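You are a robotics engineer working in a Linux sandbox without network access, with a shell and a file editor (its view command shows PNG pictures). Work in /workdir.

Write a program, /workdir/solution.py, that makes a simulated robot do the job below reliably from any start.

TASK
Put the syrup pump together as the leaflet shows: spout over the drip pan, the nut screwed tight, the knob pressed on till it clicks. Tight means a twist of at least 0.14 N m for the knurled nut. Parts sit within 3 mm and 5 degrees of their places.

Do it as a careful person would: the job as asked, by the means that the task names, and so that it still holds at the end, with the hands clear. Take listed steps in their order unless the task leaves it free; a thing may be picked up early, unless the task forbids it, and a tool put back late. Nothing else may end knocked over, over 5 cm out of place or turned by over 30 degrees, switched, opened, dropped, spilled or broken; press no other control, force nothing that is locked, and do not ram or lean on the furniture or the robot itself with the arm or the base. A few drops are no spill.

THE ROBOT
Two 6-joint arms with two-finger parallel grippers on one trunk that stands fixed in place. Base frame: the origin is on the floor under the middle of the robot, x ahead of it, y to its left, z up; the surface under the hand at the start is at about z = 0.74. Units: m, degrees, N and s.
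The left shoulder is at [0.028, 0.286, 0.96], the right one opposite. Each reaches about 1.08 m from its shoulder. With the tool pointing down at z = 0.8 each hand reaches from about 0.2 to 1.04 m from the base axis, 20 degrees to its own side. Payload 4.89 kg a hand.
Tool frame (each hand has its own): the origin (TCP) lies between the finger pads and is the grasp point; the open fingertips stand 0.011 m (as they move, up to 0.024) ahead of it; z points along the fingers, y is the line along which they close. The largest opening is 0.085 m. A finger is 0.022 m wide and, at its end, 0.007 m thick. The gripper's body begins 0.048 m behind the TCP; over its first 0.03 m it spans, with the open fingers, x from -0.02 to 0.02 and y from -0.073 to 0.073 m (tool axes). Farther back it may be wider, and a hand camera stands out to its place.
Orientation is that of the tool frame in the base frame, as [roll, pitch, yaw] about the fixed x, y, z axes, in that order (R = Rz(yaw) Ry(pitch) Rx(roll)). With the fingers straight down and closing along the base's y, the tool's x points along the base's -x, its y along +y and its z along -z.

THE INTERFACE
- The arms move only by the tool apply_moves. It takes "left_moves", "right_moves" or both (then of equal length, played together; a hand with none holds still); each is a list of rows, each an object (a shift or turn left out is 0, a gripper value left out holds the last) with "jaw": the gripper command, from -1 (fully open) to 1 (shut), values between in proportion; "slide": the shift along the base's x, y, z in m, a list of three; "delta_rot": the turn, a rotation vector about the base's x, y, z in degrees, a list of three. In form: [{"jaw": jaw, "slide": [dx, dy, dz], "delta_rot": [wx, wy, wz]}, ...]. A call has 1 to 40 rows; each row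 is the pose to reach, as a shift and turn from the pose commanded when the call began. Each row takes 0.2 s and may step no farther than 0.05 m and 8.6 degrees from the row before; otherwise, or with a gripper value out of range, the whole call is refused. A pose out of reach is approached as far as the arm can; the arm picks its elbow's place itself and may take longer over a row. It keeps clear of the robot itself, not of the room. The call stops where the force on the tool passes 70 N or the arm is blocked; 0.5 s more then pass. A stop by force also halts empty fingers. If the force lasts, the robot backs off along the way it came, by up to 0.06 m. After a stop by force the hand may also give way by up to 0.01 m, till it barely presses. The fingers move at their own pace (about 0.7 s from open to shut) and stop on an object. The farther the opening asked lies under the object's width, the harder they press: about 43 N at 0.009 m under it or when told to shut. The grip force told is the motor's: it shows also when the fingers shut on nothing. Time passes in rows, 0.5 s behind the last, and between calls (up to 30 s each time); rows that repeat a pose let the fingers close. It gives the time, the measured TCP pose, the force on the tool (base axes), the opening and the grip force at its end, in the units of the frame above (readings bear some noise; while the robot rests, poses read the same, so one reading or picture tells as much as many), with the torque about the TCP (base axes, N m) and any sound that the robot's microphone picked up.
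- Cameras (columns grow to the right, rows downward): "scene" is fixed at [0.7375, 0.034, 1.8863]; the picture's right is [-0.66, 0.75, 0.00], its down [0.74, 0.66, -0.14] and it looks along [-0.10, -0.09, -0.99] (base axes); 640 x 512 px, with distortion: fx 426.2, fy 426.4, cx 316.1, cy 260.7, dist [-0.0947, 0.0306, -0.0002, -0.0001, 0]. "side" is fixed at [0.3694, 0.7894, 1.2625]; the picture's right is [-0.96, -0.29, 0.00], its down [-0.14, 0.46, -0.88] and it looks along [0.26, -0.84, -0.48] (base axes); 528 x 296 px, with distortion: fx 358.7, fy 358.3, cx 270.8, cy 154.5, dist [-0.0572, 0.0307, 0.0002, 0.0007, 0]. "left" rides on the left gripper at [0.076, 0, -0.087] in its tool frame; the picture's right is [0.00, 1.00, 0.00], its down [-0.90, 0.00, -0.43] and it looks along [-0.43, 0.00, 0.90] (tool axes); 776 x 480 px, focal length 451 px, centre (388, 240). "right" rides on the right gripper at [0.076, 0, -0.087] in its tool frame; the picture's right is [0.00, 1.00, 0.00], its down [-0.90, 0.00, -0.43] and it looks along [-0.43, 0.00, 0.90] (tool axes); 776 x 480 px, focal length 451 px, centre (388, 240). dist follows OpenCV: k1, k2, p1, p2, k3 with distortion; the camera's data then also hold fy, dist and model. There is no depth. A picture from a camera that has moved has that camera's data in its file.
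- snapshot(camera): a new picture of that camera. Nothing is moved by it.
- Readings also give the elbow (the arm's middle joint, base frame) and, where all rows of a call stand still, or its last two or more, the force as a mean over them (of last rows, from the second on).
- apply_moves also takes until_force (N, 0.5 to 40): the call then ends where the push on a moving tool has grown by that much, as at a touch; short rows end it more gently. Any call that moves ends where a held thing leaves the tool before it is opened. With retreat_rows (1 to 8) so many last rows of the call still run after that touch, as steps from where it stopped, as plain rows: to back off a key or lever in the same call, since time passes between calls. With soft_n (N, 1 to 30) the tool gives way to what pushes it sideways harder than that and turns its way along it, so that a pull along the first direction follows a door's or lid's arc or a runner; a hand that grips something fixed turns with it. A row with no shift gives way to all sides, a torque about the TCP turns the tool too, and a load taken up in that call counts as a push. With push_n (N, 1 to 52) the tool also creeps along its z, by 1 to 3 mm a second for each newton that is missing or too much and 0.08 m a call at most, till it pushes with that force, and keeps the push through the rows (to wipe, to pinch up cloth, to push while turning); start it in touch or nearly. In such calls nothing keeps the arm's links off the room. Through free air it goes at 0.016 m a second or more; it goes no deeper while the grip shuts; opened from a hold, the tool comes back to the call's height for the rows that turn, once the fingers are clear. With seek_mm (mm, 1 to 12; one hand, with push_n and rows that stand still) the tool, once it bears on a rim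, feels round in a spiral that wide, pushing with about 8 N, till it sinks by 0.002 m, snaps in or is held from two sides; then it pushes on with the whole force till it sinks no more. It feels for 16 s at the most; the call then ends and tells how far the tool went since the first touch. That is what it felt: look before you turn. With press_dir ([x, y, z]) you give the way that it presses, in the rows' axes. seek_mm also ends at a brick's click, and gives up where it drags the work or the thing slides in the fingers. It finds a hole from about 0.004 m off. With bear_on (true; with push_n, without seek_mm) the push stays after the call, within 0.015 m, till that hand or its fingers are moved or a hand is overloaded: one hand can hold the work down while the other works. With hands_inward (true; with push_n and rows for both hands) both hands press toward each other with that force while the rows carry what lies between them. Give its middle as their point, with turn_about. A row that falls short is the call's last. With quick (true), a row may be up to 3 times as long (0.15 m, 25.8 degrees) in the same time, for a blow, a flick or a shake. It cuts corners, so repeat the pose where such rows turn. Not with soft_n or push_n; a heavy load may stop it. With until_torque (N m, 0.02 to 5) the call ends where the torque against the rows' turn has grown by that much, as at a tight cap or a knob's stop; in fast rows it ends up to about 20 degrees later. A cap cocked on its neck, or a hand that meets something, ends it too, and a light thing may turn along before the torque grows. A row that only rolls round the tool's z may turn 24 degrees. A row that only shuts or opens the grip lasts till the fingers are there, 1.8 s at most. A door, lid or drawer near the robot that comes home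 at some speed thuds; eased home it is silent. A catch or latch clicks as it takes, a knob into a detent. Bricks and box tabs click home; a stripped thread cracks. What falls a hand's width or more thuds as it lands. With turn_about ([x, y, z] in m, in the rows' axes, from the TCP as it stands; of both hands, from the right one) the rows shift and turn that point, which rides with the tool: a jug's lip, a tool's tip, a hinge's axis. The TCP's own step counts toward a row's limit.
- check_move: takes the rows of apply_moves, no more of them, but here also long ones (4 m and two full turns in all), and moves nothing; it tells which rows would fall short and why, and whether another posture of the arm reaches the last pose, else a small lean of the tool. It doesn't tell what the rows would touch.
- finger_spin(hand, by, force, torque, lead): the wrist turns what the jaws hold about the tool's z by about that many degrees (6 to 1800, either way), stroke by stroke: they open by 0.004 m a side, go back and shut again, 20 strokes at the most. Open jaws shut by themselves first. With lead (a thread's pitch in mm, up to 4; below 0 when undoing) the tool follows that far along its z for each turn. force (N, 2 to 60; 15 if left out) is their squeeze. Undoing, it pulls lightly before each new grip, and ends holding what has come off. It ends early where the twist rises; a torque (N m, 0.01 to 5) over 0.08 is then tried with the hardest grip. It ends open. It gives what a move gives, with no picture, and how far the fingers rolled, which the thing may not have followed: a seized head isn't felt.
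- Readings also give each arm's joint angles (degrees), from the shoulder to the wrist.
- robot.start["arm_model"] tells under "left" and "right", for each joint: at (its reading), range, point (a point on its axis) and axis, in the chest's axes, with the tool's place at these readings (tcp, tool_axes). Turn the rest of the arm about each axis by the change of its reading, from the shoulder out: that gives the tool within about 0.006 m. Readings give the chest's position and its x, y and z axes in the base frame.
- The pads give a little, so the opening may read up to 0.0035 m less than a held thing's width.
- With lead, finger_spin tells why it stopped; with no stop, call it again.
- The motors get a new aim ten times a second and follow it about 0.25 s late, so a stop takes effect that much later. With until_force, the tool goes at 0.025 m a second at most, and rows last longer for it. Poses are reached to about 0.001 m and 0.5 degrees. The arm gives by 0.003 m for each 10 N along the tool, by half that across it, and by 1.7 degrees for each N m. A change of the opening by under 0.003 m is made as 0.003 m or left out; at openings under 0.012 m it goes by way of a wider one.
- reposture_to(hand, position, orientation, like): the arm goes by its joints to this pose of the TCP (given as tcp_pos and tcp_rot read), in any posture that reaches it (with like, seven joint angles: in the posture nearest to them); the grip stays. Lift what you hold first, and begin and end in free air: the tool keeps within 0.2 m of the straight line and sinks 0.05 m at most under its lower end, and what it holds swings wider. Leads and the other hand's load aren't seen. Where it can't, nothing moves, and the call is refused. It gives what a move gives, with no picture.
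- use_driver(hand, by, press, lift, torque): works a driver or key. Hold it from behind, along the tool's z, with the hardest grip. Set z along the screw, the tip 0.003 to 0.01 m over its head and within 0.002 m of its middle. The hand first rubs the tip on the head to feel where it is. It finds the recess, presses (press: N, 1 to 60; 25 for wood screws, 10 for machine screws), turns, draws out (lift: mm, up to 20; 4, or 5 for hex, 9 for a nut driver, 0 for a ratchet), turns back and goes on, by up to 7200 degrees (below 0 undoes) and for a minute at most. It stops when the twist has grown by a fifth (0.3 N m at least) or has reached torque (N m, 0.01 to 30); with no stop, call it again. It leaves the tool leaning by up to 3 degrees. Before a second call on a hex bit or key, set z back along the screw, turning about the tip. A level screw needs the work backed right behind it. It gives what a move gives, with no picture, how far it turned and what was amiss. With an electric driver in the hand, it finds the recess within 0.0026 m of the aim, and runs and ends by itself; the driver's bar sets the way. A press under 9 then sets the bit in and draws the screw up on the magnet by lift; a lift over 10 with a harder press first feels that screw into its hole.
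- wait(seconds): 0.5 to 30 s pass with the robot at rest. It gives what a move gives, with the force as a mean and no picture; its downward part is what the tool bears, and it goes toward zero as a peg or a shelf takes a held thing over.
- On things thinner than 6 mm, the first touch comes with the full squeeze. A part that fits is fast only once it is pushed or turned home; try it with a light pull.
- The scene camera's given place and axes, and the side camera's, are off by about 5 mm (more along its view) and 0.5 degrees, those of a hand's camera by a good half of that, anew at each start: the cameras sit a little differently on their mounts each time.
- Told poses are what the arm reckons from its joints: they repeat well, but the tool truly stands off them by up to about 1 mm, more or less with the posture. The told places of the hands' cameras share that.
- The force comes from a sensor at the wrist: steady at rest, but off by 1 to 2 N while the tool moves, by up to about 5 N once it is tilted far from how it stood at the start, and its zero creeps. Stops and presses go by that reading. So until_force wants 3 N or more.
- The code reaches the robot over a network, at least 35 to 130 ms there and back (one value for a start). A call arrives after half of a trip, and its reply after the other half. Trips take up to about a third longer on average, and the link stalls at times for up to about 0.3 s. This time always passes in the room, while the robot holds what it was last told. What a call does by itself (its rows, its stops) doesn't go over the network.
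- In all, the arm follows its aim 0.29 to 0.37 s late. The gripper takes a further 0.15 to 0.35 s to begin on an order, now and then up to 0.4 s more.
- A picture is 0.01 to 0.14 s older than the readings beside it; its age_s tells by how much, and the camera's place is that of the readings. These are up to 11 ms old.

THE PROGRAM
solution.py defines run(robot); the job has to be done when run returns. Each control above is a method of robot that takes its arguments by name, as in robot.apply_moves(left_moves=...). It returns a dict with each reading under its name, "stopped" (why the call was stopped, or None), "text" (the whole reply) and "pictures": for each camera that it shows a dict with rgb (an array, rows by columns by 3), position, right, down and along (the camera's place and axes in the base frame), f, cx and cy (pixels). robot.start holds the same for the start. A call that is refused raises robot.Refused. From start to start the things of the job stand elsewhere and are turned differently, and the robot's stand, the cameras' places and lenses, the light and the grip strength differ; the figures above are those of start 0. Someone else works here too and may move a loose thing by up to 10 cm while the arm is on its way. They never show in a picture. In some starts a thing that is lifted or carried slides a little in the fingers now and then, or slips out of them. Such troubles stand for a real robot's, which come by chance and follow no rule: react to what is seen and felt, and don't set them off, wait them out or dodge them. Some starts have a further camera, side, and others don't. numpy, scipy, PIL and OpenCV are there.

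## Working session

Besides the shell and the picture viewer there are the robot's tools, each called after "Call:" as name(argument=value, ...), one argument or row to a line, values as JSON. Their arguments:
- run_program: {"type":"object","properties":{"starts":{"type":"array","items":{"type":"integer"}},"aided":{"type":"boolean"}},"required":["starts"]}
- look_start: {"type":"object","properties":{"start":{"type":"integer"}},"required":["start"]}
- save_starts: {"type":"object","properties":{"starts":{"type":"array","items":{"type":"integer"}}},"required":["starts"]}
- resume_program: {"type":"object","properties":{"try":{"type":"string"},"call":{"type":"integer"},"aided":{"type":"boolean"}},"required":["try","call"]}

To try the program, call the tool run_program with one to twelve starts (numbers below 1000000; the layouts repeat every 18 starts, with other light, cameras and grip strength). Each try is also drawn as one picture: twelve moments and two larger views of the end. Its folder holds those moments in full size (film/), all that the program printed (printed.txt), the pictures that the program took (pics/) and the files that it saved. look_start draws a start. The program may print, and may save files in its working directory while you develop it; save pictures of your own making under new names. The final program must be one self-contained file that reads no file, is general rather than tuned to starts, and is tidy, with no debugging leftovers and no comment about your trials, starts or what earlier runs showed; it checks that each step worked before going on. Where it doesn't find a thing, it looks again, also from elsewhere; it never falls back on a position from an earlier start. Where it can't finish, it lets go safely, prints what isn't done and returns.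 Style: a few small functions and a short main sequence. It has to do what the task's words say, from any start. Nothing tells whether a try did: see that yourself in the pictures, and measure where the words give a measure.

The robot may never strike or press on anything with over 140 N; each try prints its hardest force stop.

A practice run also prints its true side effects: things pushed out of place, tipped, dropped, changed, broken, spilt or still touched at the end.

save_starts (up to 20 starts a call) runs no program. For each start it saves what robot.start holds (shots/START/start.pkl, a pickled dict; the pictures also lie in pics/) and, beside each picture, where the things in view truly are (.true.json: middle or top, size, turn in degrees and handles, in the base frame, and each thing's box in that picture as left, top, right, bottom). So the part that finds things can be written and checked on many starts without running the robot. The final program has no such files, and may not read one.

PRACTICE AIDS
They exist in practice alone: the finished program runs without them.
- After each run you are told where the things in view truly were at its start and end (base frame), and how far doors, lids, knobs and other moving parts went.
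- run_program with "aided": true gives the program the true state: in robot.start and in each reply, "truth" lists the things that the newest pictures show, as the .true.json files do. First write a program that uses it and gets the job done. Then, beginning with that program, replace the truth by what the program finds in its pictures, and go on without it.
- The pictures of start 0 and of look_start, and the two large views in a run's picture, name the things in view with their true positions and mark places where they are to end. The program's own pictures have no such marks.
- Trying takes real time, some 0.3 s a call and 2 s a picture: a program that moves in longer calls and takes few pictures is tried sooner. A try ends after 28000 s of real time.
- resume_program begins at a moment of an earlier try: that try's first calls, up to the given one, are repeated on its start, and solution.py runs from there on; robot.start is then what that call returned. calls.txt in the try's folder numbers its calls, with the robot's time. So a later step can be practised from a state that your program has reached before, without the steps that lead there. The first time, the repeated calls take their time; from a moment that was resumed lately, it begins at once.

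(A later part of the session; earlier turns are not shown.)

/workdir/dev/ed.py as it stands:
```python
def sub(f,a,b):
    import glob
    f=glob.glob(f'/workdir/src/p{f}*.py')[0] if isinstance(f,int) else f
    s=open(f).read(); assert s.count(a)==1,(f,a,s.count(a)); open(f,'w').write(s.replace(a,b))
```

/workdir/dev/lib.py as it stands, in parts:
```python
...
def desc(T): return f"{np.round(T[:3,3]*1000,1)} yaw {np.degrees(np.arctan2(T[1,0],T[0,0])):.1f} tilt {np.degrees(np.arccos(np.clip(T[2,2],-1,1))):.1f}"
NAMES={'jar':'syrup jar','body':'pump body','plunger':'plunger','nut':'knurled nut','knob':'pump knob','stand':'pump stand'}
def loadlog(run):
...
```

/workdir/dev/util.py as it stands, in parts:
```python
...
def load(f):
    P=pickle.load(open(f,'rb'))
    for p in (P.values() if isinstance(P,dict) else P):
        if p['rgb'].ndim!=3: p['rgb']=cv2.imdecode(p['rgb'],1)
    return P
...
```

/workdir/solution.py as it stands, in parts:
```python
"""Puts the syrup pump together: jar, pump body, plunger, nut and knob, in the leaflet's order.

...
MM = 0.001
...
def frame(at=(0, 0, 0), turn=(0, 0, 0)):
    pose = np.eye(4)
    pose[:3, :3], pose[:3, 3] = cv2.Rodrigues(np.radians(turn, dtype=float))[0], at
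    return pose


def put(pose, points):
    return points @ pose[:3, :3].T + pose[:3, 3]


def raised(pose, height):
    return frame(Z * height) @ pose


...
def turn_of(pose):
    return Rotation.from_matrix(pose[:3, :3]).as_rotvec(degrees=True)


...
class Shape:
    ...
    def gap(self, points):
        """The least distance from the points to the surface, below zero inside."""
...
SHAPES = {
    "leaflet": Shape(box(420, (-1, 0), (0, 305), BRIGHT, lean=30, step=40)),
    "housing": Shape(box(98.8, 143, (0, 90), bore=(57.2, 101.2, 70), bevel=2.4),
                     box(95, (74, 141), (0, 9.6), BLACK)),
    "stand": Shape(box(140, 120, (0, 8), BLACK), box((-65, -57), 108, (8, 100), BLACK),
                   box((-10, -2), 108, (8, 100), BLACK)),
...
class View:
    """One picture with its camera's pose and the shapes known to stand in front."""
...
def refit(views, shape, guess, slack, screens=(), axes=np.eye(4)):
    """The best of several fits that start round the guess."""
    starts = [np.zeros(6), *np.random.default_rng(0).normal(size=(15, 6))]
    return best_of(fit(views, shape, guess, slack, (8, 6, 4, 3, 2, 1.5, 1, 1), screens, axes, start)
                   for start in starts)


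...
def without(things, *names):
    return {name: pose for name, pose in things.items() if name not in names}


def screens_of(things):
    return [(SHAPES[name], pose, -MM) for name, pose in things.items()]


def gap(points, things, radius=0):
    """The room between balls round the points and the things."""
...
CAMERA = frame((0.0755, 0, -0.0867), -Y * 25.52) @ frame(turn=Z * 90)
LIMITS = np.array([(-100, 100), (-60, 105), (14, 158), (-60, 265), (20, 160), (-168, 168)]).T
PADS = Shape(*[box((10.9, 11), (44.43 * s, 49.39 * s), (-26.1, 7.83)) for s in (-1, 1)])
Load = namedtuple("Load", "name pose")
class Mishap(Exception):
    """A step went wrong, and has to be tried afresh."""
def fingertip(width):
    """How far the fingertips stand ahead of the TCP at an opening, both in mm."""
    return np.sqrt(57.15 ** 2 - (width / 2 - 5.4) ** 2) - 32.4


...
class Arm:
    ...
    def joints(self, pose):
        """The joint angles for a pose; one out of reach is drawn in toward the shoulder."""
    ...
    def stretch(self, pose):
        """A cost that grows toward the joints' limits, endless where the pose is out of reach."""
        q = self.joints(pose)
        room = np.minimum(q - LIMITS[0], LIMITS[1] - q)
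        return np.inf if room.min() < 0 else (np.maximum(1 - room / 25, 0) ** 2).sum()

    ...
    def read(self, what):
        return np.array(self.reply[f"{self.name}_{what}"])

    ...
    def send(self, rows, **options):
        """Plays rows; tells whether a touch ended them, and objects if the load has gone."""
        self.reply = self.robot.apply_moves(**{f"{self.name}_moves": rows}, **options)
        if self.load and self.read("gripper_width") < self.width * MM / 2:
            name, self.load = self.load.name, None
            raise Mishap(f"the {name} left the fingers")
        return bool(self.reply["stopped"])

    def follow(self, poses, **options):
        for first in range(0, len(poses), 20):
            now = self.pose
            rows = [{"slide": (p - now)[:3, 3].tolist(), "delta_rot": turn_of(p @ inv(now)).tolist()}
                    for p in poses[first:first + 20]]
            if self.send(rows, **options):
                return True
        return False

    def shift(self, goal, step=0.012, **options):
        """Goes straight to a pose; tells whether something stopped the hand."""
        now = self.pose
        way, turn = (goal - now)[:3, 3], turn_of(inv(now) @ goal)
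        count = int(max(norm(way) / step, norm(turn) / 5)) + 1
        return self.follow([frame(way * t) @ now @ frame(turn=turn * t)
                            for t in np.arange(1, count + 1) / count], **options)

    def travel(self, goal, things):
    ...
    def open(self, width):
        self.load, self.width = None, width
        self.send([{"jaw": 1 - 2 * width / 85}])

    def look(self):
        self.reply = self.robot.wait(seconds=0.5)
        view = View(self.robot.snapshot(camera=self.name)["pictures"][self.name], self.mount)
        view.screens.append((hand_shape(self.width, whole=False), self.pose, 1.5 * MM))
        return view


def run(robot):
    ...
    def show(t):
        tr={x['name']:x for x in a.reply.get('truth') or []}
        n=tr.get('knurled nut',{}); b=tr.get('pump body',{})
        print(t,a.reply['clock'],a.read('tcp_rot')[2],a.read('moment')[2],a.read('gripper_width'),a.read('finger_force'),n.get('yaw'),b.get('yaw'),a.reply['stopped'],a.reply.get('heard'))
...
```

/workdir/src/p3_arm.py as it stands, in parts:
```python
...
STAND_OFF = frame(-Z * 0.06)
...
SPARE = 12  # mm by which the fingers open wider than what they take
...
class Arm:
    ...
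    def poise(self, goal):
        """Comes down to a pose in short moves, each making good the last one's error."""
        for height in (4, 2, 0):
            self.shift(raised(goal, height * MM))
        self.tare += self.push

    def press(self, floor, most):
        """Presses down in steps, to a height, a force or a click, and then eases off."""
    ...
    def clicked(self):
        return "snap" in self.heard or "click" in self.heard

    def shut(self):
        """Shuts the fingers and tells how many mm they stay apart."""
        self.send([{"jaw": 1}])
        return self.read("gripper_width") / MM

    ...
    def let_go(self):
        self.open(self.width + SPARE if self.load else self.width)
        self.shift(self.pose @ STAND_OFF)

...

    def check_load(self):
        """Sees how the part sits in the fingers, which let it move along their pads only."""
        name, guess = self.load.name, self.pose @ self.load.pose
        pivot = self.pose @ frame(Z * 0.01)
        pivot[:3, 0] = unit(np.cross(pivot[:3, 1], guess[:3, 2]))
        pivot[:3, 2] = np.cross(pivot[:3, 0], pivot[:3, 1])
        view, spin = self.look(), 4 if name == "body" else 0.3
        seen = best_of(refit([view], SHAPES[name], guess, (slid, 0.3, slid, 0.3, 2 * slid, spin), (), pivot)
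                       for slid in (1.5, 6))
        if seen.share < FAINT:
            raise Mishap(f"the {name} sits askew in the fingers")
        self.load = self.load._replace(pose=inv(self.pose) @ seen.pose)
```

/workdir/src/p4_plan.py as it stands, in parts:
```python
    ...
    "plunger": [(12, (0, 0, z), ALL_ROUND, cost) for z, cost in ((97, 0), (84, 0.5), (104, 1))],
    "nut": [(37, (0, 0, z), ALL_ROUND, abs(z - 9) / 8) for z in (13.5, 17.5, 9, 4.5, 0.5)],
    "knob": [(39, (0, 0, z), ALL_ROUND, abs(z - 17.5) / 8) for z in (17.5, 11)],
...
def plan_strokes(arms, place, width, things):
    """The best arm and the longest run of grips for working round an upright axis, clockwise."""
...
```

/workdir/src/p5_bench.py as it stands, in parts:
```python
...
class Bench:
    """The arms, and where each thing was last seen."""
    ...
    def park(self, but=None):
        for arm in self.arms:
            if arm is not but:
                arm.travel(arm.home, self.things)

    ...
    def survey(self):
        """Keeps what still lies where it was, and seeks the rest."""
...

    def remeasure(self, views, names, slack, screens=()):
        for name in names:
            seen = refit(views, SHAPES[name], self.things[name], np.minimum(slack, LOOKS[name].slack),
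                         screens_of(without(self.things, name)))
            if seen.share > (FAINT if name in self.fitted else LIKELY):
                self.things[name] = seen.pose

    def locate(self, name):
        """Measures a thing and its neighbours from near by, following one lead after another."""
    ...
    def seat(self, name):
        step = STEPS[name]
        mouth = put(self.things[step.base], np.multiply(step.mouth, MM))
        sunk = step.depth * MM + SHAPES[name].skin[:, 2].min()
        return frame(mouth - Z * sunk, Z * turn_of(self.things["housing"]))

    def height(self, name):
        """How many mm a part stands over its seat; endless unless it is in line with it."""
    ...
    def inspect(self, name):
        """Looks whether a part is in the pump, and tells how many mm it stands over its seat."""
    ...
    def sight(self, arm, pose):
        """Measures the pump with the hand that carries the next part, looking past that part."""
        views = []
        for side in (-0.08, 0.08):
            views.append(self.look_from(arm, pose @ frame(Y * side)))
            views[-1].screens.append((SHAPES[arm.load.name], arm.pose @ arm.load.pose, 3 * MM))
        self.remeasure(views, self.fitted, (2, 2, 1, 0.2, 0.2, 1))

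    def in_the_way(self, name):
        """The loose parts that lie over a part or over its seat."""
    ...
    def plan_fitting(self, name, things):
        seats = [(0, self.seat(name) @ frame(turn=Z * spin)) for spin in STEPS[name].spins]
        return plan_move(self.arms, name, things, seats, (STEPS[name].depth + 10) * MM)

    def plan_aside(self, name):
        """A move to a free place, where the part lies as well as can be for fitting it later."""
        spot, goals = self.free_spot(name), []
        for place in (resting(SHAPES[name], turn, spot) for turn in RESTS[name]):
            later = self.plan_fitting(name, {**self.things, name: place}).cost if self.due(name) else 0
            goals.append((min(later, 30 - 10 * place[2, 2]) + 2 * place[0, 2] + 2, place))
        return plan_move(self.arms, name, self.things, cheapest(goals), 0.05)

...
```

```bash
cd /workdir && python3 - <<'E'
exec(open('/workdir/dev/ed.py').read())
sub(3,'(-100, 100), (-60, 105)','(-100, 62), (-60, 105)')
sub(4,'''[(37, (0, 0, z), ALL_ROUND, abs(z - 9) / 8) for z in (13.5, 17.5, 9, 4.5, 0.5)]''','''[(37, (0, 0, z), ALL_ROUND, cost) for z, cost in ((13.5, 0), (4.5, 0), (17.5, 1), (0.5, 1))]''')
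sub(5,'names, slack, screens=()):','names, slack):')
E
cat > src/p6_work.py <<'E'


# ---------------------------------------------------------------- the work

TIGHT = 0.28  # N m, twice the least twist asked for
SEATED = 2.5  # mm
ATTEMPTS = 10
DOWNWARD = {"press_dir": [0, 0, -1]}


def take(bench, name, plan):
    """Picks a part up, after a last look that it is still there."""
    arm, pose = plan.arm, bench.things[name]
    bench.park(but=arm)
    arm.open(plan.width + SPARE)
    arm.travel(pose @ plan.grip @ STAND_OFF, bench.things)
    seen = refit([arm.look()], SHAPES[name], pose, (1.5, 1.5, 0.3, 0.3, 0.3, 1),
                 screens_of(without(bench.things, name)))
    if seen.share < FAINT or norm((seen.pose - pose)[:3, 3]) > 6 * MM:
        raise Mishap(f"the {name} has been moved")
    tool = seen.pose @ plan.grip
    arm.shift(tool @ frame(-Z * 0.05))
    if arm.shift(tool, 4 * MM, until_force=5) or abs(arm.shut() - plan.width) > 2.5:
        arm.let_go()
        raise Mishap(f"the fingers missed the {name}")
    arm.width, arm.load = plan.width, Load(name, inv(plan.grip), tool)
    del bench.things[name]
    arm.shift(frame((pose[:3, 2] if pose[2, 2] > 0.95 else Z) * 0.025) @ tool, 5 * MM)
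    arm.shift(raised(arm.pose, 0.025))
    arm.check_load()


def put_down(bench, arm, tool):
    """Lowers the part in a hand till it stands, and lets it go."""
    arm.travel(raised(tool, 0.04), bench.things)
    arm.shift(raised(tool, -0.01), 3 * MM, until_force=4)
    release(bench, arm)


def release(bench, arm):
    bench.things[arm.load.name] = arm.pose @ arm.load.pose
    arm.let_go()


def insert(bench, name, plan):
    """Lines the held part up with its seat, feels it in and presses it home."""
    arm, step, spin = plan.arm, STEPS[name], inv(bench.seat(name)) @ plan.goal

    def tool(height):
        return raised(bench.seat(name) @ spin @ inv(arm.load.pose), height * MM)

    def entered():
        return arm.pose[2, 3] < tool(step.tight - 2.5)[2, 3]

    for _ in range(3):
        bench.sight(arm, tool(step.depth + 45))
        arm.travel(tool(step.depth + 20), bench.things)
        arm.check_load()
        if max(arm.stretch(tool(0)), arm.stretch(tool(step.depth))) == np.inf:
            break
        arm.poise(tool(step.depth + 4))
        arm.heard = ""
        arm.shift(tool(0), 2 * MM, until_force=step.touch)
        if not entered():
            arm.send([{"slide": [0, 0, 0]}] * 2, push_n=step.touch + 4, seek_mm=4, **DOWNWARD)
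        if entered():
            arm.press(tool(-2)[2, 3], step.force)
            return release(bench, arm)
        arm.shift(raised(arm.pose, tool(step.depth + 10)[2, 3] - arm.pose[2, 3]))
    raise Mishap(f"the {name} does not go in")


def reach_top(bench, name, height, width):
    """Brings a hand over a part in the pump; gives the arm and its run of grips round the part."""
    place = frame(bench.things[name][:3, 3] + Z * height * MM)
    arm, run = plan_strokes(bench.arms, place, width, without(bench.things, name, "plunger"))
    bench.park(but=arm)
    return arm, run


def stroke(arm, axis, angle):
    """Turns the nut clockwise by up to an angle; tells whether it has come tight."""
    slack = arm.read("moment")[2]
    if abs(arm.shut() - 37.5) > 2.5:
        raise Mishap("the fingers missed the nut")
    about = {"turn_about": [*(axis - arm.pose[:2, 3]), 0]}
    rows = [{"delta_rot": [0, 0, -turn]} for turn in range(8, angle - 23, 8)]
    if arm.send(rows, push_n=5, until_torque=0.15, **about, **DOWNWARD):
        for _ in range(9):
            arm.send([{"delta_rot": [0, 0, -3]}], **about)
            if arm.read("moment")[2] - slack > TIGHT:
                return True
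    return False


def screw(bench):
    """Screws the nut down, stroke by stroke, till it is tight."""
    arm, run = reach_top(bench, "nut", 12, 37)
    arm.open(37 + SPARE)
    arm.travel(run[0] @ STAND_OFF, bench.things)
    try:
        if arm.shift(run[0], 4 * MM, until_force=5):
            raise Mishap("the fingers missed the nut")
        for _ in range(2500 // (8 * len(run) - 32)):
            if stroke(arm, bench.things["nut"][:2, 3], 8 * len(run) - 8):
                return
            arm.open(37 + SPARE)
            sunk = arm.pose[2, 3] - run[0][2, 3]
            turned = np.argmin([abs(arm.joints(tool) - arm.joints(arm.pose)).max() for tool in run])
            arm.follow([raised(tool, sunk) for tool in run[turned::-1]])
        raise Mishap("the nut does not come tight")
    finally:
        arm.let_go()


def press_on(bench, name):
    """Presses a part that stands proud with the tips of the shut fingers."""
    top = SHAPES[name].skin[:, 2].max() / MM
    arm, run = reach_top(bench, name, top + 11, 0)
    tool = min(run, key=arm.stretch)
    arm.open(0)
    arm.travel(raised(tool, 0.02), bench.things)
    arm.poise(raised(tool, 5 * MM))
    arm.press(tool[2, 3] - (bench.height(name) + 4) * MM, 52)
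    arm.shift(raised(tool, 0.02))
    arm.open(85)


def next_move(bench, name):
    """The part to move now, and how: to its seat if that can be done, or else something aside."""
    movers = bench.in_the_way(name)
    if not movers:
        plan = bench.plan_fitting(name, bench.things)
        if plan.arm:
            return name, plan, True
        loose = [other for other in without(bench.things, name, *bench.fitted) if other in STEPS]
        movers = [other for other in loose if bench.plan_fitting(name, without(bench.things, other)).arm]
        skin = put(bench.things[name], SHAPES[name].skin)
        movers += [name, *(other for other in loose if gap(skin, {other: bench.things[other]}) < 0.05)]
    for mover in movers:
        if mover != name:
            bench.locate(mover)
        plan = bench.plan_aside(mover)
        if plan.arm:
            return mover, plan, False
    raise Mishap(f"no hand gets at the {name}")


def advance(bench, name):
    """Brings a part nearer to being fitted; tells whether it now is."""
    if bench.height(name) > (SEATED if name in ("jar", "body") else STEPS[name].depth):
        bench.survey()
        bench.locate(name)
        mover, plan, to_seat = next_move(bench, name)
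        take(bench, mover, plan)
        if not to_seat:
            put_down(bench, plan.arm, plan.goal @ plan.grip)
            return False
        insert(bench, name, plan)
    elif name in ("plunger", "knob"):
        press_on(bench, name)
    if name == "nut":
        screw(bench)
    return bench.inspect(name) < SEATED and (name != "knob" or any(arm.clicked() for arm in bench.arms))


def free_hands(bench):
    for arm in bench.arms:
        if arm.load:
            put_down(bench, arm, arm.load.origin)


def persist(bench, action, *arguments):
    """Repeats an action, with the hands emptied first, till it tells that it is done."""
    for _ in range(ATTEMPTS):
        try:
            free_hands(bench)
            if action(bench, *arguments) is not False:
                return True
        except (Mishap, bench.robot.Refused) as trouble:
            print("Trying again:", trouble)
    return False


def run(robot):
    bench = Bench(robot)
    if persist(bench, Bench.find_housing):
        for name in STEPS:
            if not persist(bench, advance, name):
                break
            bench.fitted.append(name)
    persist(bench, Bench.park)
    missing = without(STEPS, *bench.fitted)
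    print(f"Not fitted: {', '.join(missing)}." if missing else "The pump is put together.")
E
sed -i 's/    return bench.inspect(name) < SEATED and (name/    seated = bool(bench.inspect(name) < SEATED)\n    return seated and (name/' src/p6_work.py
cat > dev/trace.py <<'E'


# ---- dev tracing
FITS=[]; TR={}
_N={'jar':'syrup jar','body':'pump body','plunger':'plunger','nut':'knurled nut','knob':'pump knob','stand':'pump stand'}
def _tl(T): return np.degrees(np.arccos(np.clip(T[2,2],-1,1)))
def _d(n,T):
    t=TR.get(_N.get(n)); c=put(T,SHAPES[n].middle)
    return f"{n} {np.round(c*1000,1)} yaw {np.degrees(np.arctan2(T[1,0],T[0,0])):.1f} tilt {_tl(T):.1f}"+(f" ERR {np.round((c-t['centre'])*1000,1)} yaw {t['yaw']} tilt {t['tilt']}" if t else '')
def _p(*a): print(f"[{len(LOG)-1} {BOT.last['clock']:.0f}s]",*a)
def _wrap(owner,name,before=None,after=None):
    f=owner[name] if isinstance(owner,dict) else getattr(owner,name)
    def g(*a,**k):
        old=TAG[0]; TAG[0]=name+' '+' '.join(x for x in a if isinstance(x,str))
        if before: before(*a)
        try: r=f(*a,**k)
        finally: TAG[0]=old
        if after: after(r,*a)
        return r
    if isinstance(owner,dict): owner[name]=g
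    else: setattr(owner,name,g)
_vi=View.__init__
def _vinit(s,*a,**k): _vi(s,*a,**k); s.call=len(LOG)-1
View.__init__=_vinit
def _name(shape): return next(n for n in SHAPES if SHAPES[n] is shape)
def _refit(m,views,shape,guess,*a):
    n=_name(shape); key=(n,[v.call for v in views]); rec=(key,m.score,m.share,m.pose,[v.pose for v in views],guess)
    if FITS and FITS[-1][0]==key:
        if m.score>FITS[-1][1]: FITS[-1]=rec
    else: FITS.append(rec)
_shown=[0]
def _show(tag):
    def f(r,*a):
        for key,sc,sh,T,_,g in FITS[_shown[0]:]: _p(' ',tag,f'{sc:.1f} sh {sh:.2f} moved {norm((T-g)[:3,3])*1000:.1f}mm {norm(turn_of(inv(g)@T)):.1f}d',_d(key[0],T))
        _shown[0]=len(FITS)
        if isinstance(r,float): _p(tag,a[1:],'->',round(r,1))
    return f
G=globals()
_wrap(G,'refit',after=_refit)
for _n in('locate','inspect','sight'): _wrap(Bench,_n,after=_show(_n))
_wrap(Arm,'check_load',before=lambda *a:_show('pre')(None),after=_show('load'))
def _plan(r,b,name):
    m,p,s=r; t=b.things[m]@p.grip
    _p('PLAN',m,'seat' if s else 'ASIDE',f'{p.cost:.1f}',p.arm.name,p.width,(put(p.grip,Z*(fingertip(p.width)-11)*MM)*1000).round(),f'lean {180-_tl(t):.0f} {180-_tl(p.goal@p.grip):.0f}')
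_wrap(G,'next_move',after=_plan)
def _st(a): return f"tcp {np.round(a.pose[:3,3]*1000,1)} F {a.read('ft_force')} M {a.read('moment')} w {a.read('gripper_width')}"
_wrap(Arm,'press',before=lambda a,fl,m:_p('  press from',_st(a),'over floor',round((a.pose[2,3]-fl)*1000,1)),after=lambda r,a,fl,m:_p('  pressed',_st(a),'over floor',round((a.pose[2,3]-fl)*1000,1),'peak',LOG[-2][2][a.name+'_ft_force']))
_wrap(G,'stroke',after=lambda r,a,*k:_p('  stroke',r,_st(a),(TR.get('knurled nut') or {}).get('centre')))
np.set_printoptions(suppress=True)
E
cat > dev/logwrap.py <<'E'


import pickle, time, traceback
TAG=['']; LOG=[]; _run=run
def _pack(o):
    c=dict(o); c['pictures']={n:dict(p,rgb=cv2.imencode('.jpg',p['rgb'],[1,97,cv2.IMWRITE_JPEG_SAMPLING_FACTOR,0x111111])[1]) for n,p in (o.get('pictures') or {}).items()}
    globals().get('TR',{}).update({t['name']:t for t in o.get('truth') or []})
    return c
class _Robot:
    def __init__(s,r): s.r=r; s.start=r.start; s.Refused=r.Refused; s.last=r.start
    def __getattr__(s,name):
        def f(**k):
            try: o=getattr(s.r,name)(**k)
            except s.Refused as e:
                print('REFUSED',name,e); raise
            if 'left_tcp_pos' in o: s.last=o
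            LOG.append((name,k,_pack(o),TAG[0])); n=f'[{len(LOG)-1} {TAG[0]}]'
            if o.get('stopped') and ' asked' not in o['stopped']: print(n,'STOPPED:',o['stopped'])
            if 'seek_mm' in k: print(n,'SEEK',[l for l in o['text'].split('\n') if 'first touch' in l])
            if o.get('heard'): print(n,'HEARD:',o['heard'])
            for l in o.get('text','').split('\n'):
                if 'out of reach' in l: print(n,'SHORT',l[:200])
            return o
        return f
def run(robot):
    global BOT
    BOT=_Robot(robot); t=time.process_time(); LOG.append(('start',{},_pack(robot.start),''))
    try: _run(BOT)
    finally:
        pickle.dump(LOG,open('log.pkl','wb')); pickle.dump(globals().get('FITS'),open('fits.pkl','wb')); print('calls',len(LOG),'pictures',sum(l[0]=='snapshot' for l in LOG),'clock',BOT.last['clock'],'cpu',round(time.process_time()-t))
E
cat > dev/build.sh <<'E'
cd /workdir; cat src/p[1-9]*.py dev/trace.py dev/logwrap.py > solution.py; python3 -c "import solution" && wc -l src/*.py | tail -1; rm -rf __pycache__
E
sh dev/build.sh; df -h /workdir | tail -1; du -sh runs
```

```text
 1157 total
/dev/vda        252G  2.1G   80G   3% /
434M	runs
```

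Call:
run_program(
  starts=[36,37,39],
  aided=true,
)

```text
start 36: the program ran to its end; ended at 621 s after 286 calls; force stops 0; side effects: none; picture: runs/017_start36/film.png
truly, at the start (base frame, m): syrup jar middle [0.633, 0.136, 0.79], turned -14.0 degrees; pump body middle [0.712, -0.427, 0.766], turned -15.0 degrees; plunger middle [0.647, -0.256, 0.805], turned -69.0 degrees; knurled nut middle [0.515, 0.292, 0.749], turned 163.0 degrees; pump knob middle [0.411, -0.365, 0.754], turned -57.0 degrees; pump stand middle [0.63, -0.211, 0.79], turned -69.0 degrees
truly, at the end (base frame, m): syrup jar middle [0.62, -0.02, 0.81], turned 90.0 degrees; pump body middle [0.588, -0.02, 0.841], turned -91.0 degrees; plunger middle [0.64, -0.021, 0.897], turned -48.0 degrees; knurled nut middle [0.639, -0.021, 0.902], turned 101.0 degrees; pump knob middle [0.64, -0.021, 0.957], turned 33.0 degrees
 -91.0 tilt 0
[236 527s]   inspect 4.7 sh 0.74 moved 1.6mm 0.0d plunger [639.4 -19.7 898. ] yaw 90.2 tilt 0.3 ERR [0.4 1.3 0. ] yaw -48.0 tilt 0
[236 527s] inspect ('nut',) -> 0.3
[245 549s]   locate 8.5 sh 0.76 moved 0.3mm 0.6d knob [ 411.2 -365.2  753.1] yaw -0.0 tilt 0.6 ERR [ 0.2 -0.2 -0.9] yaw -57.0 tilt 0
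[245 549s] PLAN knob seat 0.6 right 39 [ 0.  0. 18.] lean 0 0
[254 568s]   pre 5.0 sh 0.64 moved 0.4mm 0.0d knob [ 410.9 -365.   753.3] yaw 0.0 tilt 0.0 ERR [ -0.1  -0.  -49.7] yaw -57.0 tilt 0
[256 569s]   load 3.9 sh 0.61 moved 1.0mm 1.2d knob [ 410.5 -364.8  803.6] yaw -0.4 tilt 1.5 ERR [-0.5  0.2  0.6] yaw -57.0 tilt 0
[263 579s]   sight 7.0 sh 0.72 moved 1.4mm 0.8d housing [585.6 -20.4 784.8] yaw 89.9 tilt 0.0
[263 579s]   sight 4.2 sh 0.52 moved 2.1mm 1.4d jar [622.4 -23.  810.1] yaw 89.0 tilt 0.6 ERR [ 3.4 -2.   0.1] yaw 90.0 tilt 0
[263 579s]   sight 7.0 sh 0.66 moved 2.6mm 0.3d body [590.1 -21.1 842.8] yaw 88.9 tilt 0.2 ERR [ 2.1 -1.1  1.8] yaw -91.0 tilt 0
[263 579s]   sight 4.6 sh 0.70 moved 1.6mm 0.0d plunger [639.3 -21.1 897.3] yaw 90.2 tilt 0.3 ERR [ 0.3 -0.1 -0.7] yaw -48.0 tilt 0
[263 579s]   sight 7.8 sh 0.76 moved 1.3mm 0.0d nut [639.7 -21.4 902.5] yaw 90.0 tilt 0.1 ERR [ 0.7 -0.4  0.5] yaw 101.0 tilt 0
[266 588s]   load 3.6 sh 0.56 moved 0.3mm 0.3d knob [639.7 -20.8 988.8] yaw 90.1 tilt 0.3 ERR [-0.3 -0.8  0.8] yaw 33.0 tilt 1
[270 594s]   press from tcp [639.4 -20.9 974.3] F [-0.6  0.4  1.5] M [-0.12 -0.01  0.02] w 0.0397 over floor 4.8
[275 press ] HEARD: snap
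[277 600s]   pressed tcp [639.9 -21.1 972.5] F [-1.8 -0.4 10.5] M [-0.14  0.08  0.02] w 0.0397 over floor 3.0 peak [-3.3, -1.4, 20.1]
[285 610s]   inspect 7.2 sh 0.70 moved 1.1mm 0.2d knob [639.7 -20.9 955.2] yaw 89.9 tilt 0.2 ERR [-0.3  0.1 -1.8] yaw 33.0 tilt 0
[285 610s]   inspect 10.5 sh 0.71 moved 0.4mm 0.2d housing [585.8 -20.3 784.4] yaw 89.7 tilt 0.0
[285 610s]   inspect 7.0 sh 0.75 moved 2.5mm 0.0d jar [619.9 -22.6 809.7] yaw 88.9 tilt 0.6 ERR [-0.1 -2.6 -0.3] yaw 90.0 tilt 0
[285 610s]   inspect 8.3 sh 0.68 moved 0.4mm 0.4d body [590.  -21.2 842.9] yaw 88.5 tilt 0.2 ERR [ 2.  -1.2  1.9] yaw -91.0 tilt 0
[285 610s]   inspect 0.1 sh 0.32 moved 0.4mm 0.0d plunger [639.5 -21.4 897.3] yaw 90.2 tilt 0.3 ERR [-0.5 -0.4  0.3] yaw -48.0 tilt 0
[285 610s]   inspect 7.1 sh 0.75 moved 0.5mm 0.0d nut [639.9 -20.9 902.5] yaw 90.0 tilt 0.1 ERR [0.9 0.1 0.5] yaw 101.0 tilt 0
[285 610s] inspect ('knob',) -> -1.1
The pump is put together.
calls 287 pictures 53 clock 621.2 cpu 155

start 37: the program ran to its end; ended at 1433 s after 327 calls; force stops 0; side effects: none; picture: runs/017_start37/film.png
truly, at the start (base frame, m): syrup jar middle [0.837, 0.078, 0.79], turned 20.0 degrees; pump body middle [0.703, -0.175, 0.772], turned 167.0 degrees; plunger middle [0.79, -0.173, 0.806], turned -103.0 degrees; knurled nut middle [0.805, 0.188, 0.749], turned -164.0 degrees; pump knob middle [0.801, -0.308, 0.754], turned 17.0 degrees; pump stand middle [0.793, -0.123, 0.79], turned -103.0 degrees
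truly, at the end (base frame, m): syrup jar middle [0.721, 0.08, 0.85], turned 90.0 degrees; pump body middle [0.703, -0.175, 0.772], turned 167.0 degrees; plunger middle [0.79, -0.173, 0.806], turned -103.0 degrees; knurled nut middle [0.805, 0.188, 0.749], turned -164.0 degrees; pump knob middle [0.801, -0.308, 0.754], turned 17.0 degrees
0.1d stand [ 785.1 -123.   788.6] yaw -102.9 tilt 0.2 ERR [-7.9  0.  -1.4] yaw -103.0 tilt 0
[223 943s]   locate 8.6 sh 0.77 moved 0.4mm 0.0d nut [802.9 187.5 747.9] yaw 0.0 tilt 0.0 ERR [-2.1 -0.5 -1.1] yaw -164.0 tilt 0
[223 943s] PLAN jar ASIDE 8.4 left 56 [ 0. 38. 50.] lean 47 45
Trying again: the jar has been moved
Trying again: the jar is nowhere to be seen
[313 1346s]   locate 0.5 sh 0.20 moved 1.2mm 0.4d jar [695.9 101.5 787.6] yaw -88.6 tilt 91.6 ERR [-25.1  21.5 -62.4] yaw 90.0 tilt 43
[313 1346s]   locate 4.9 sh 0.50 moved 5.7mm 4.8d jar [695.4  97.7 787. ] yaw -89.6 tilt 91.0 ERR [-25.6  17.7 -63. ] yaw 90.0 tilt 43
[313 1346s]   locate 4.4 sh 0.43 moved 2.8mm 1.7d jar [ 682.1 -206.6  791.1] yaw 64.8 tilt 102.1 ERR [ -38.9 -286.6  -58.9] yaw 90.0 tilt 43
[313 1346s]   locate 4.9 sh 0.52 moved 0.5mm 0.2d jar [791.4 -96.9 804.3] yaw -102.3 tilt 178.5 ERR [  70.4 -176.9  -45.7] yaw 90.0 tilt 43
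[313 1346s]   locate 2.9 sh 0.43 moved 2.2mm 1.4d jar [1160.5  161.3  848.4] yaw 70.7 tilt 9.8 ERR [439.5  81.3  -1.6] yaw 90.0 tilt 43
[313 1346s]   locate 4.6 sh 0.49 moved 4.1mm 2.1d jar [697.2 103.5 789.3] yaw -89.8 tilt 90.5 ERR [-23.8  23.5 -60.7] yaw 90.0 tilt 43
[313 1346s]   locate 4.5 sh 0.50 moved 0.8mm 1.6d jar [687.3  85.9 778.7] yaw -81.3 tilt 98.7 ERR [-33.7   5.9 -71.3] yaw 90.0 tilt 43
[313 1346s]   locate 3.9 sh 0.39 moved 1.0mm 2.1d jar [ 683.4 -217.7  807.2] yaw 66.3 tilt 136.4 ERR [ -37.6 -297.7  -42.8] yaw 90.0 tilt 43
[313 1346s]   locate 5.2 sh 0.51 moved 4.6mm 1.7d jar [694.7  82.  779.5] yaw 147.6 tilt 82.8 ERR [-26.3   2.  -70.5] yaw 90.0 tilt 43
[313 1346s]   locate 6.9 sh 0.51 moved 0.0mm 0.1d stand [ 785.1 -123.   788.6] yaw -103.0 tilt 0.2 ERR [-7.9  0.  -1.4] yaw -103.0 tilt 0
[313 1346s]   locate 8.6 sh 0.78 moved 0.1mm 0.0d nut [802.8 187.5 747.8] yaw 0.0 tilt 0.0 ERR [-2.2 -0.5 -1.2] yaw -164.0 tilt 0
Trying again: no hand gets at the jar
[321 1389s]   locate 5.3 sh 0.57 moved 7.5mm 5.0d jar [744.7  37.7 819.8] yaw -155.5 tilt 44.4 ERR [ 23.7 -42.3 -30.2] yaw 90.0 tilt 43
[321 1389s]   locate 5.3 sh 0.46 moved 2.8mm 1.9d stand [ 782.9 -121.3  788.7] yaw -104.9 tilt 0.1 ERR [-10.1   1.7  -1.3] yaw -103.0 tilt 0
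[321 1389s]   locate 8.6 sh 0.76 moved 1.1mm 0.0d nut [803.5 187.9 747. ] yaw 0.0 tilt 0.0 ERR [-1.5 -0.1 -2. ] yaw -164.0 tilt 0
[321 1389s] PLAN jar seat 5.7 left 56 [ 0. 38. 91.] lean 48 45
Trying again: the jar has been moved
Not fitted: jar, body, plunger, nut, knob.
calls 328 pictures 100 clock 1432.5 cpu 1572

start 39: the program ran to its end; ended at 818 s after 282 calls; force stops 0; side effects: none; picture: runs/017_start39/film.png
truly, at the start (base frame, m): syrup jar middle [0.82, 0.186, 0.79], turned 71.0 degrees; pump body middle [0.821, 0.077, 0.766], turned 93.0 degrees; plunger middle [0.761, -0.277, 0.805], turned -71.0 degrees; knurled nut middle [0.826, 0.274, 0.749], turned 115.0 degrees; pump knob middle [0.957, -0.293, 0.754], turned -10.0 degrees; pump stand middle [0.745, -0.232, 0.79], turned -71.0 degrees
truly, at the end (base frame, m): syrup jar middle [0.819, -0.069, 0.81], turned 90.0 degrees; pump body middle [0.788, -0.069, 0.841], turned -90.0 degrees; plunger middle [0.917, -0.299, 0.75], turned -52.0 degrees; knurled nut middle [0.826, 0.274, 0.749], turned 115.0 degrees; pump knob middle [0.959, -0.296, 0.754], turned -10.0 degrees
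ved 0.5mm 0.6d knob [ 958.1 -294.6  753. ] yaw -0.0 tilt 0.6 ERR [-0.9  1.4 -1. ] yaw -10.0 tilt 0
[250 710s]   locate 4.6 sh 0.60 moved 1.0mm 0.1d stand [ 746.  -234.4  790. ] yaw -70.3 tilt 0.4 ERR [ 1.  -3.4 -0. ] yaw -70.0 tilt 0
[250 710s]   locate 1.5 sh 0.59 moved 5.7mm 0.0d leaflet [1081.8    5.4  872.3] yaw 101.3 tilt 0.1
[250 710s]   locate 7.3 sh 0.56 moved 0.8mm 1.0d plunger [ 917.5 -296.6  749. ] yaw -139.4 tilt 91.5 ERR [ 0.5  2.4 -1. ] yaw -52.0 tilt 90
Trying again: no hand gets at the plunger
[259 733s]   locate 7.8 sh 0.61 moved 0.1mm 0.2d plunger [ 917.1 -296.7  749. ] yaw -140.1 tilt 92.3 ERR [ 0.1  2.3 -1. ] yaw -52.0 tilt 90
[259 733s]   locate 5.6 sh 0.47 moved 0.9mm 0.2d stand [ 745.5 -235.1  790.2] yaw -70.1 tilt 0.5 ERR [ 0.5 -4.1  0.2] yaw -70.0 tilt 0
[259 733s]   locate 7.3 sh 0.72 moved 0.5mm 0.0d knob [ 958.1 -294.2  753.1] yaw 0.0 tilt 0.0 ERR [-0.9  1.8 -0.9] yaw -10.0 tilt 0
[265 768s]   locate 8.1 sh 0.73 moved 0.2mm 0.0d knob [ 958.2 -294.7  753.2] yaw 0.0 tilt 0.0 ERR [-0.8  1.3 -0.8] yaw -10.0 tilt 0
[265 768s]   locate 4.3 sh 0.56 moved 1.1mm 0.2d stand [ 746.  -234.2  790. ] yaw -70.3 tilt 0.5 ERR [ 1.  -3.2  0. ] yaw -70.0 tilt 0
[265 768s]   locate 1.5 sh 0.74 moved 5.1mm 0.0d leaflet [1086.7    4.3  872.4] yaw 101.3 tilt 0.1
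[265 768s]   locate 7.9 sh 0.60 moved 2.0mm 0.4d plunger [ 916.2 -297.5  750.9] yaw -139.6 tilt 92.0 ERR [-0.8  1.5  0.9] yaw -52.0 tilt 90
Trying again: no hand gets at the plunger
[274 791s]   locate 7.8 sh 0.61 moved 0.2mm 0.1d plunger [ 918.5 -296.1  747.4] yaw -139.6 tilt 90.5 ERR [ 1.5  2.9 -2.6] yaw -52.0 tilt 90
[274 791s]   locate 6.0 sh 0.49 moved 0.7mm 0.3d stand [ 745.9 -234.8  789.8] yaw -70.0 tilt 0.5 ERR [ 0.9 -3.8 -0.2] yaw -70.0 tilt 0
[274 791s]   locate 7.0 sh 0.71 moved 0.6mm 0.0d knob [ 958.1 -294.2  753.1] yaw 0.0 tilt 0.0 ERR [-0.9  1.8 -0.9] yaw -10.0 tilt 0
[280 804s]   locate 8.1 sh 0.72 moved 0.9mm 1.0d knob [ 958.3 -294.8  752.9] yaw -0.0 tilt 1.0 ERR [-0.7  1.2 -1.1] yaw -10.0 tilt 0
[280 804s]   locate 4.7 sh 0.59 moved 0.8mm 0.2d stand [ 746.1 -234.1  789.7] yaw -70.2 tilt 0.6 ERR [ 1.1 -3.1 -0.3] yaw -70.0 tilt 0
[280 804s]   locate 1.6 sh 0.74 moved 2.4mm 0.0d leaflet [1086.1    6.6  872.6] yaw 101.3 tilt 0.1
[280 804s]   locate 7.5 sh 0.57 moved 1.3mm 0.3d plunger [ 917.9 -296.4  748.2] yaw -142.0 tilt 90.9 ERR [ 0.9  2.6 -1.8] yaw -52.0 tilt 90
Trying again: no hand gets at the plunger
Not fitted: plunger, nut, knob.
calls 283 pictures 76 clock 818.1 cpu 595
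```

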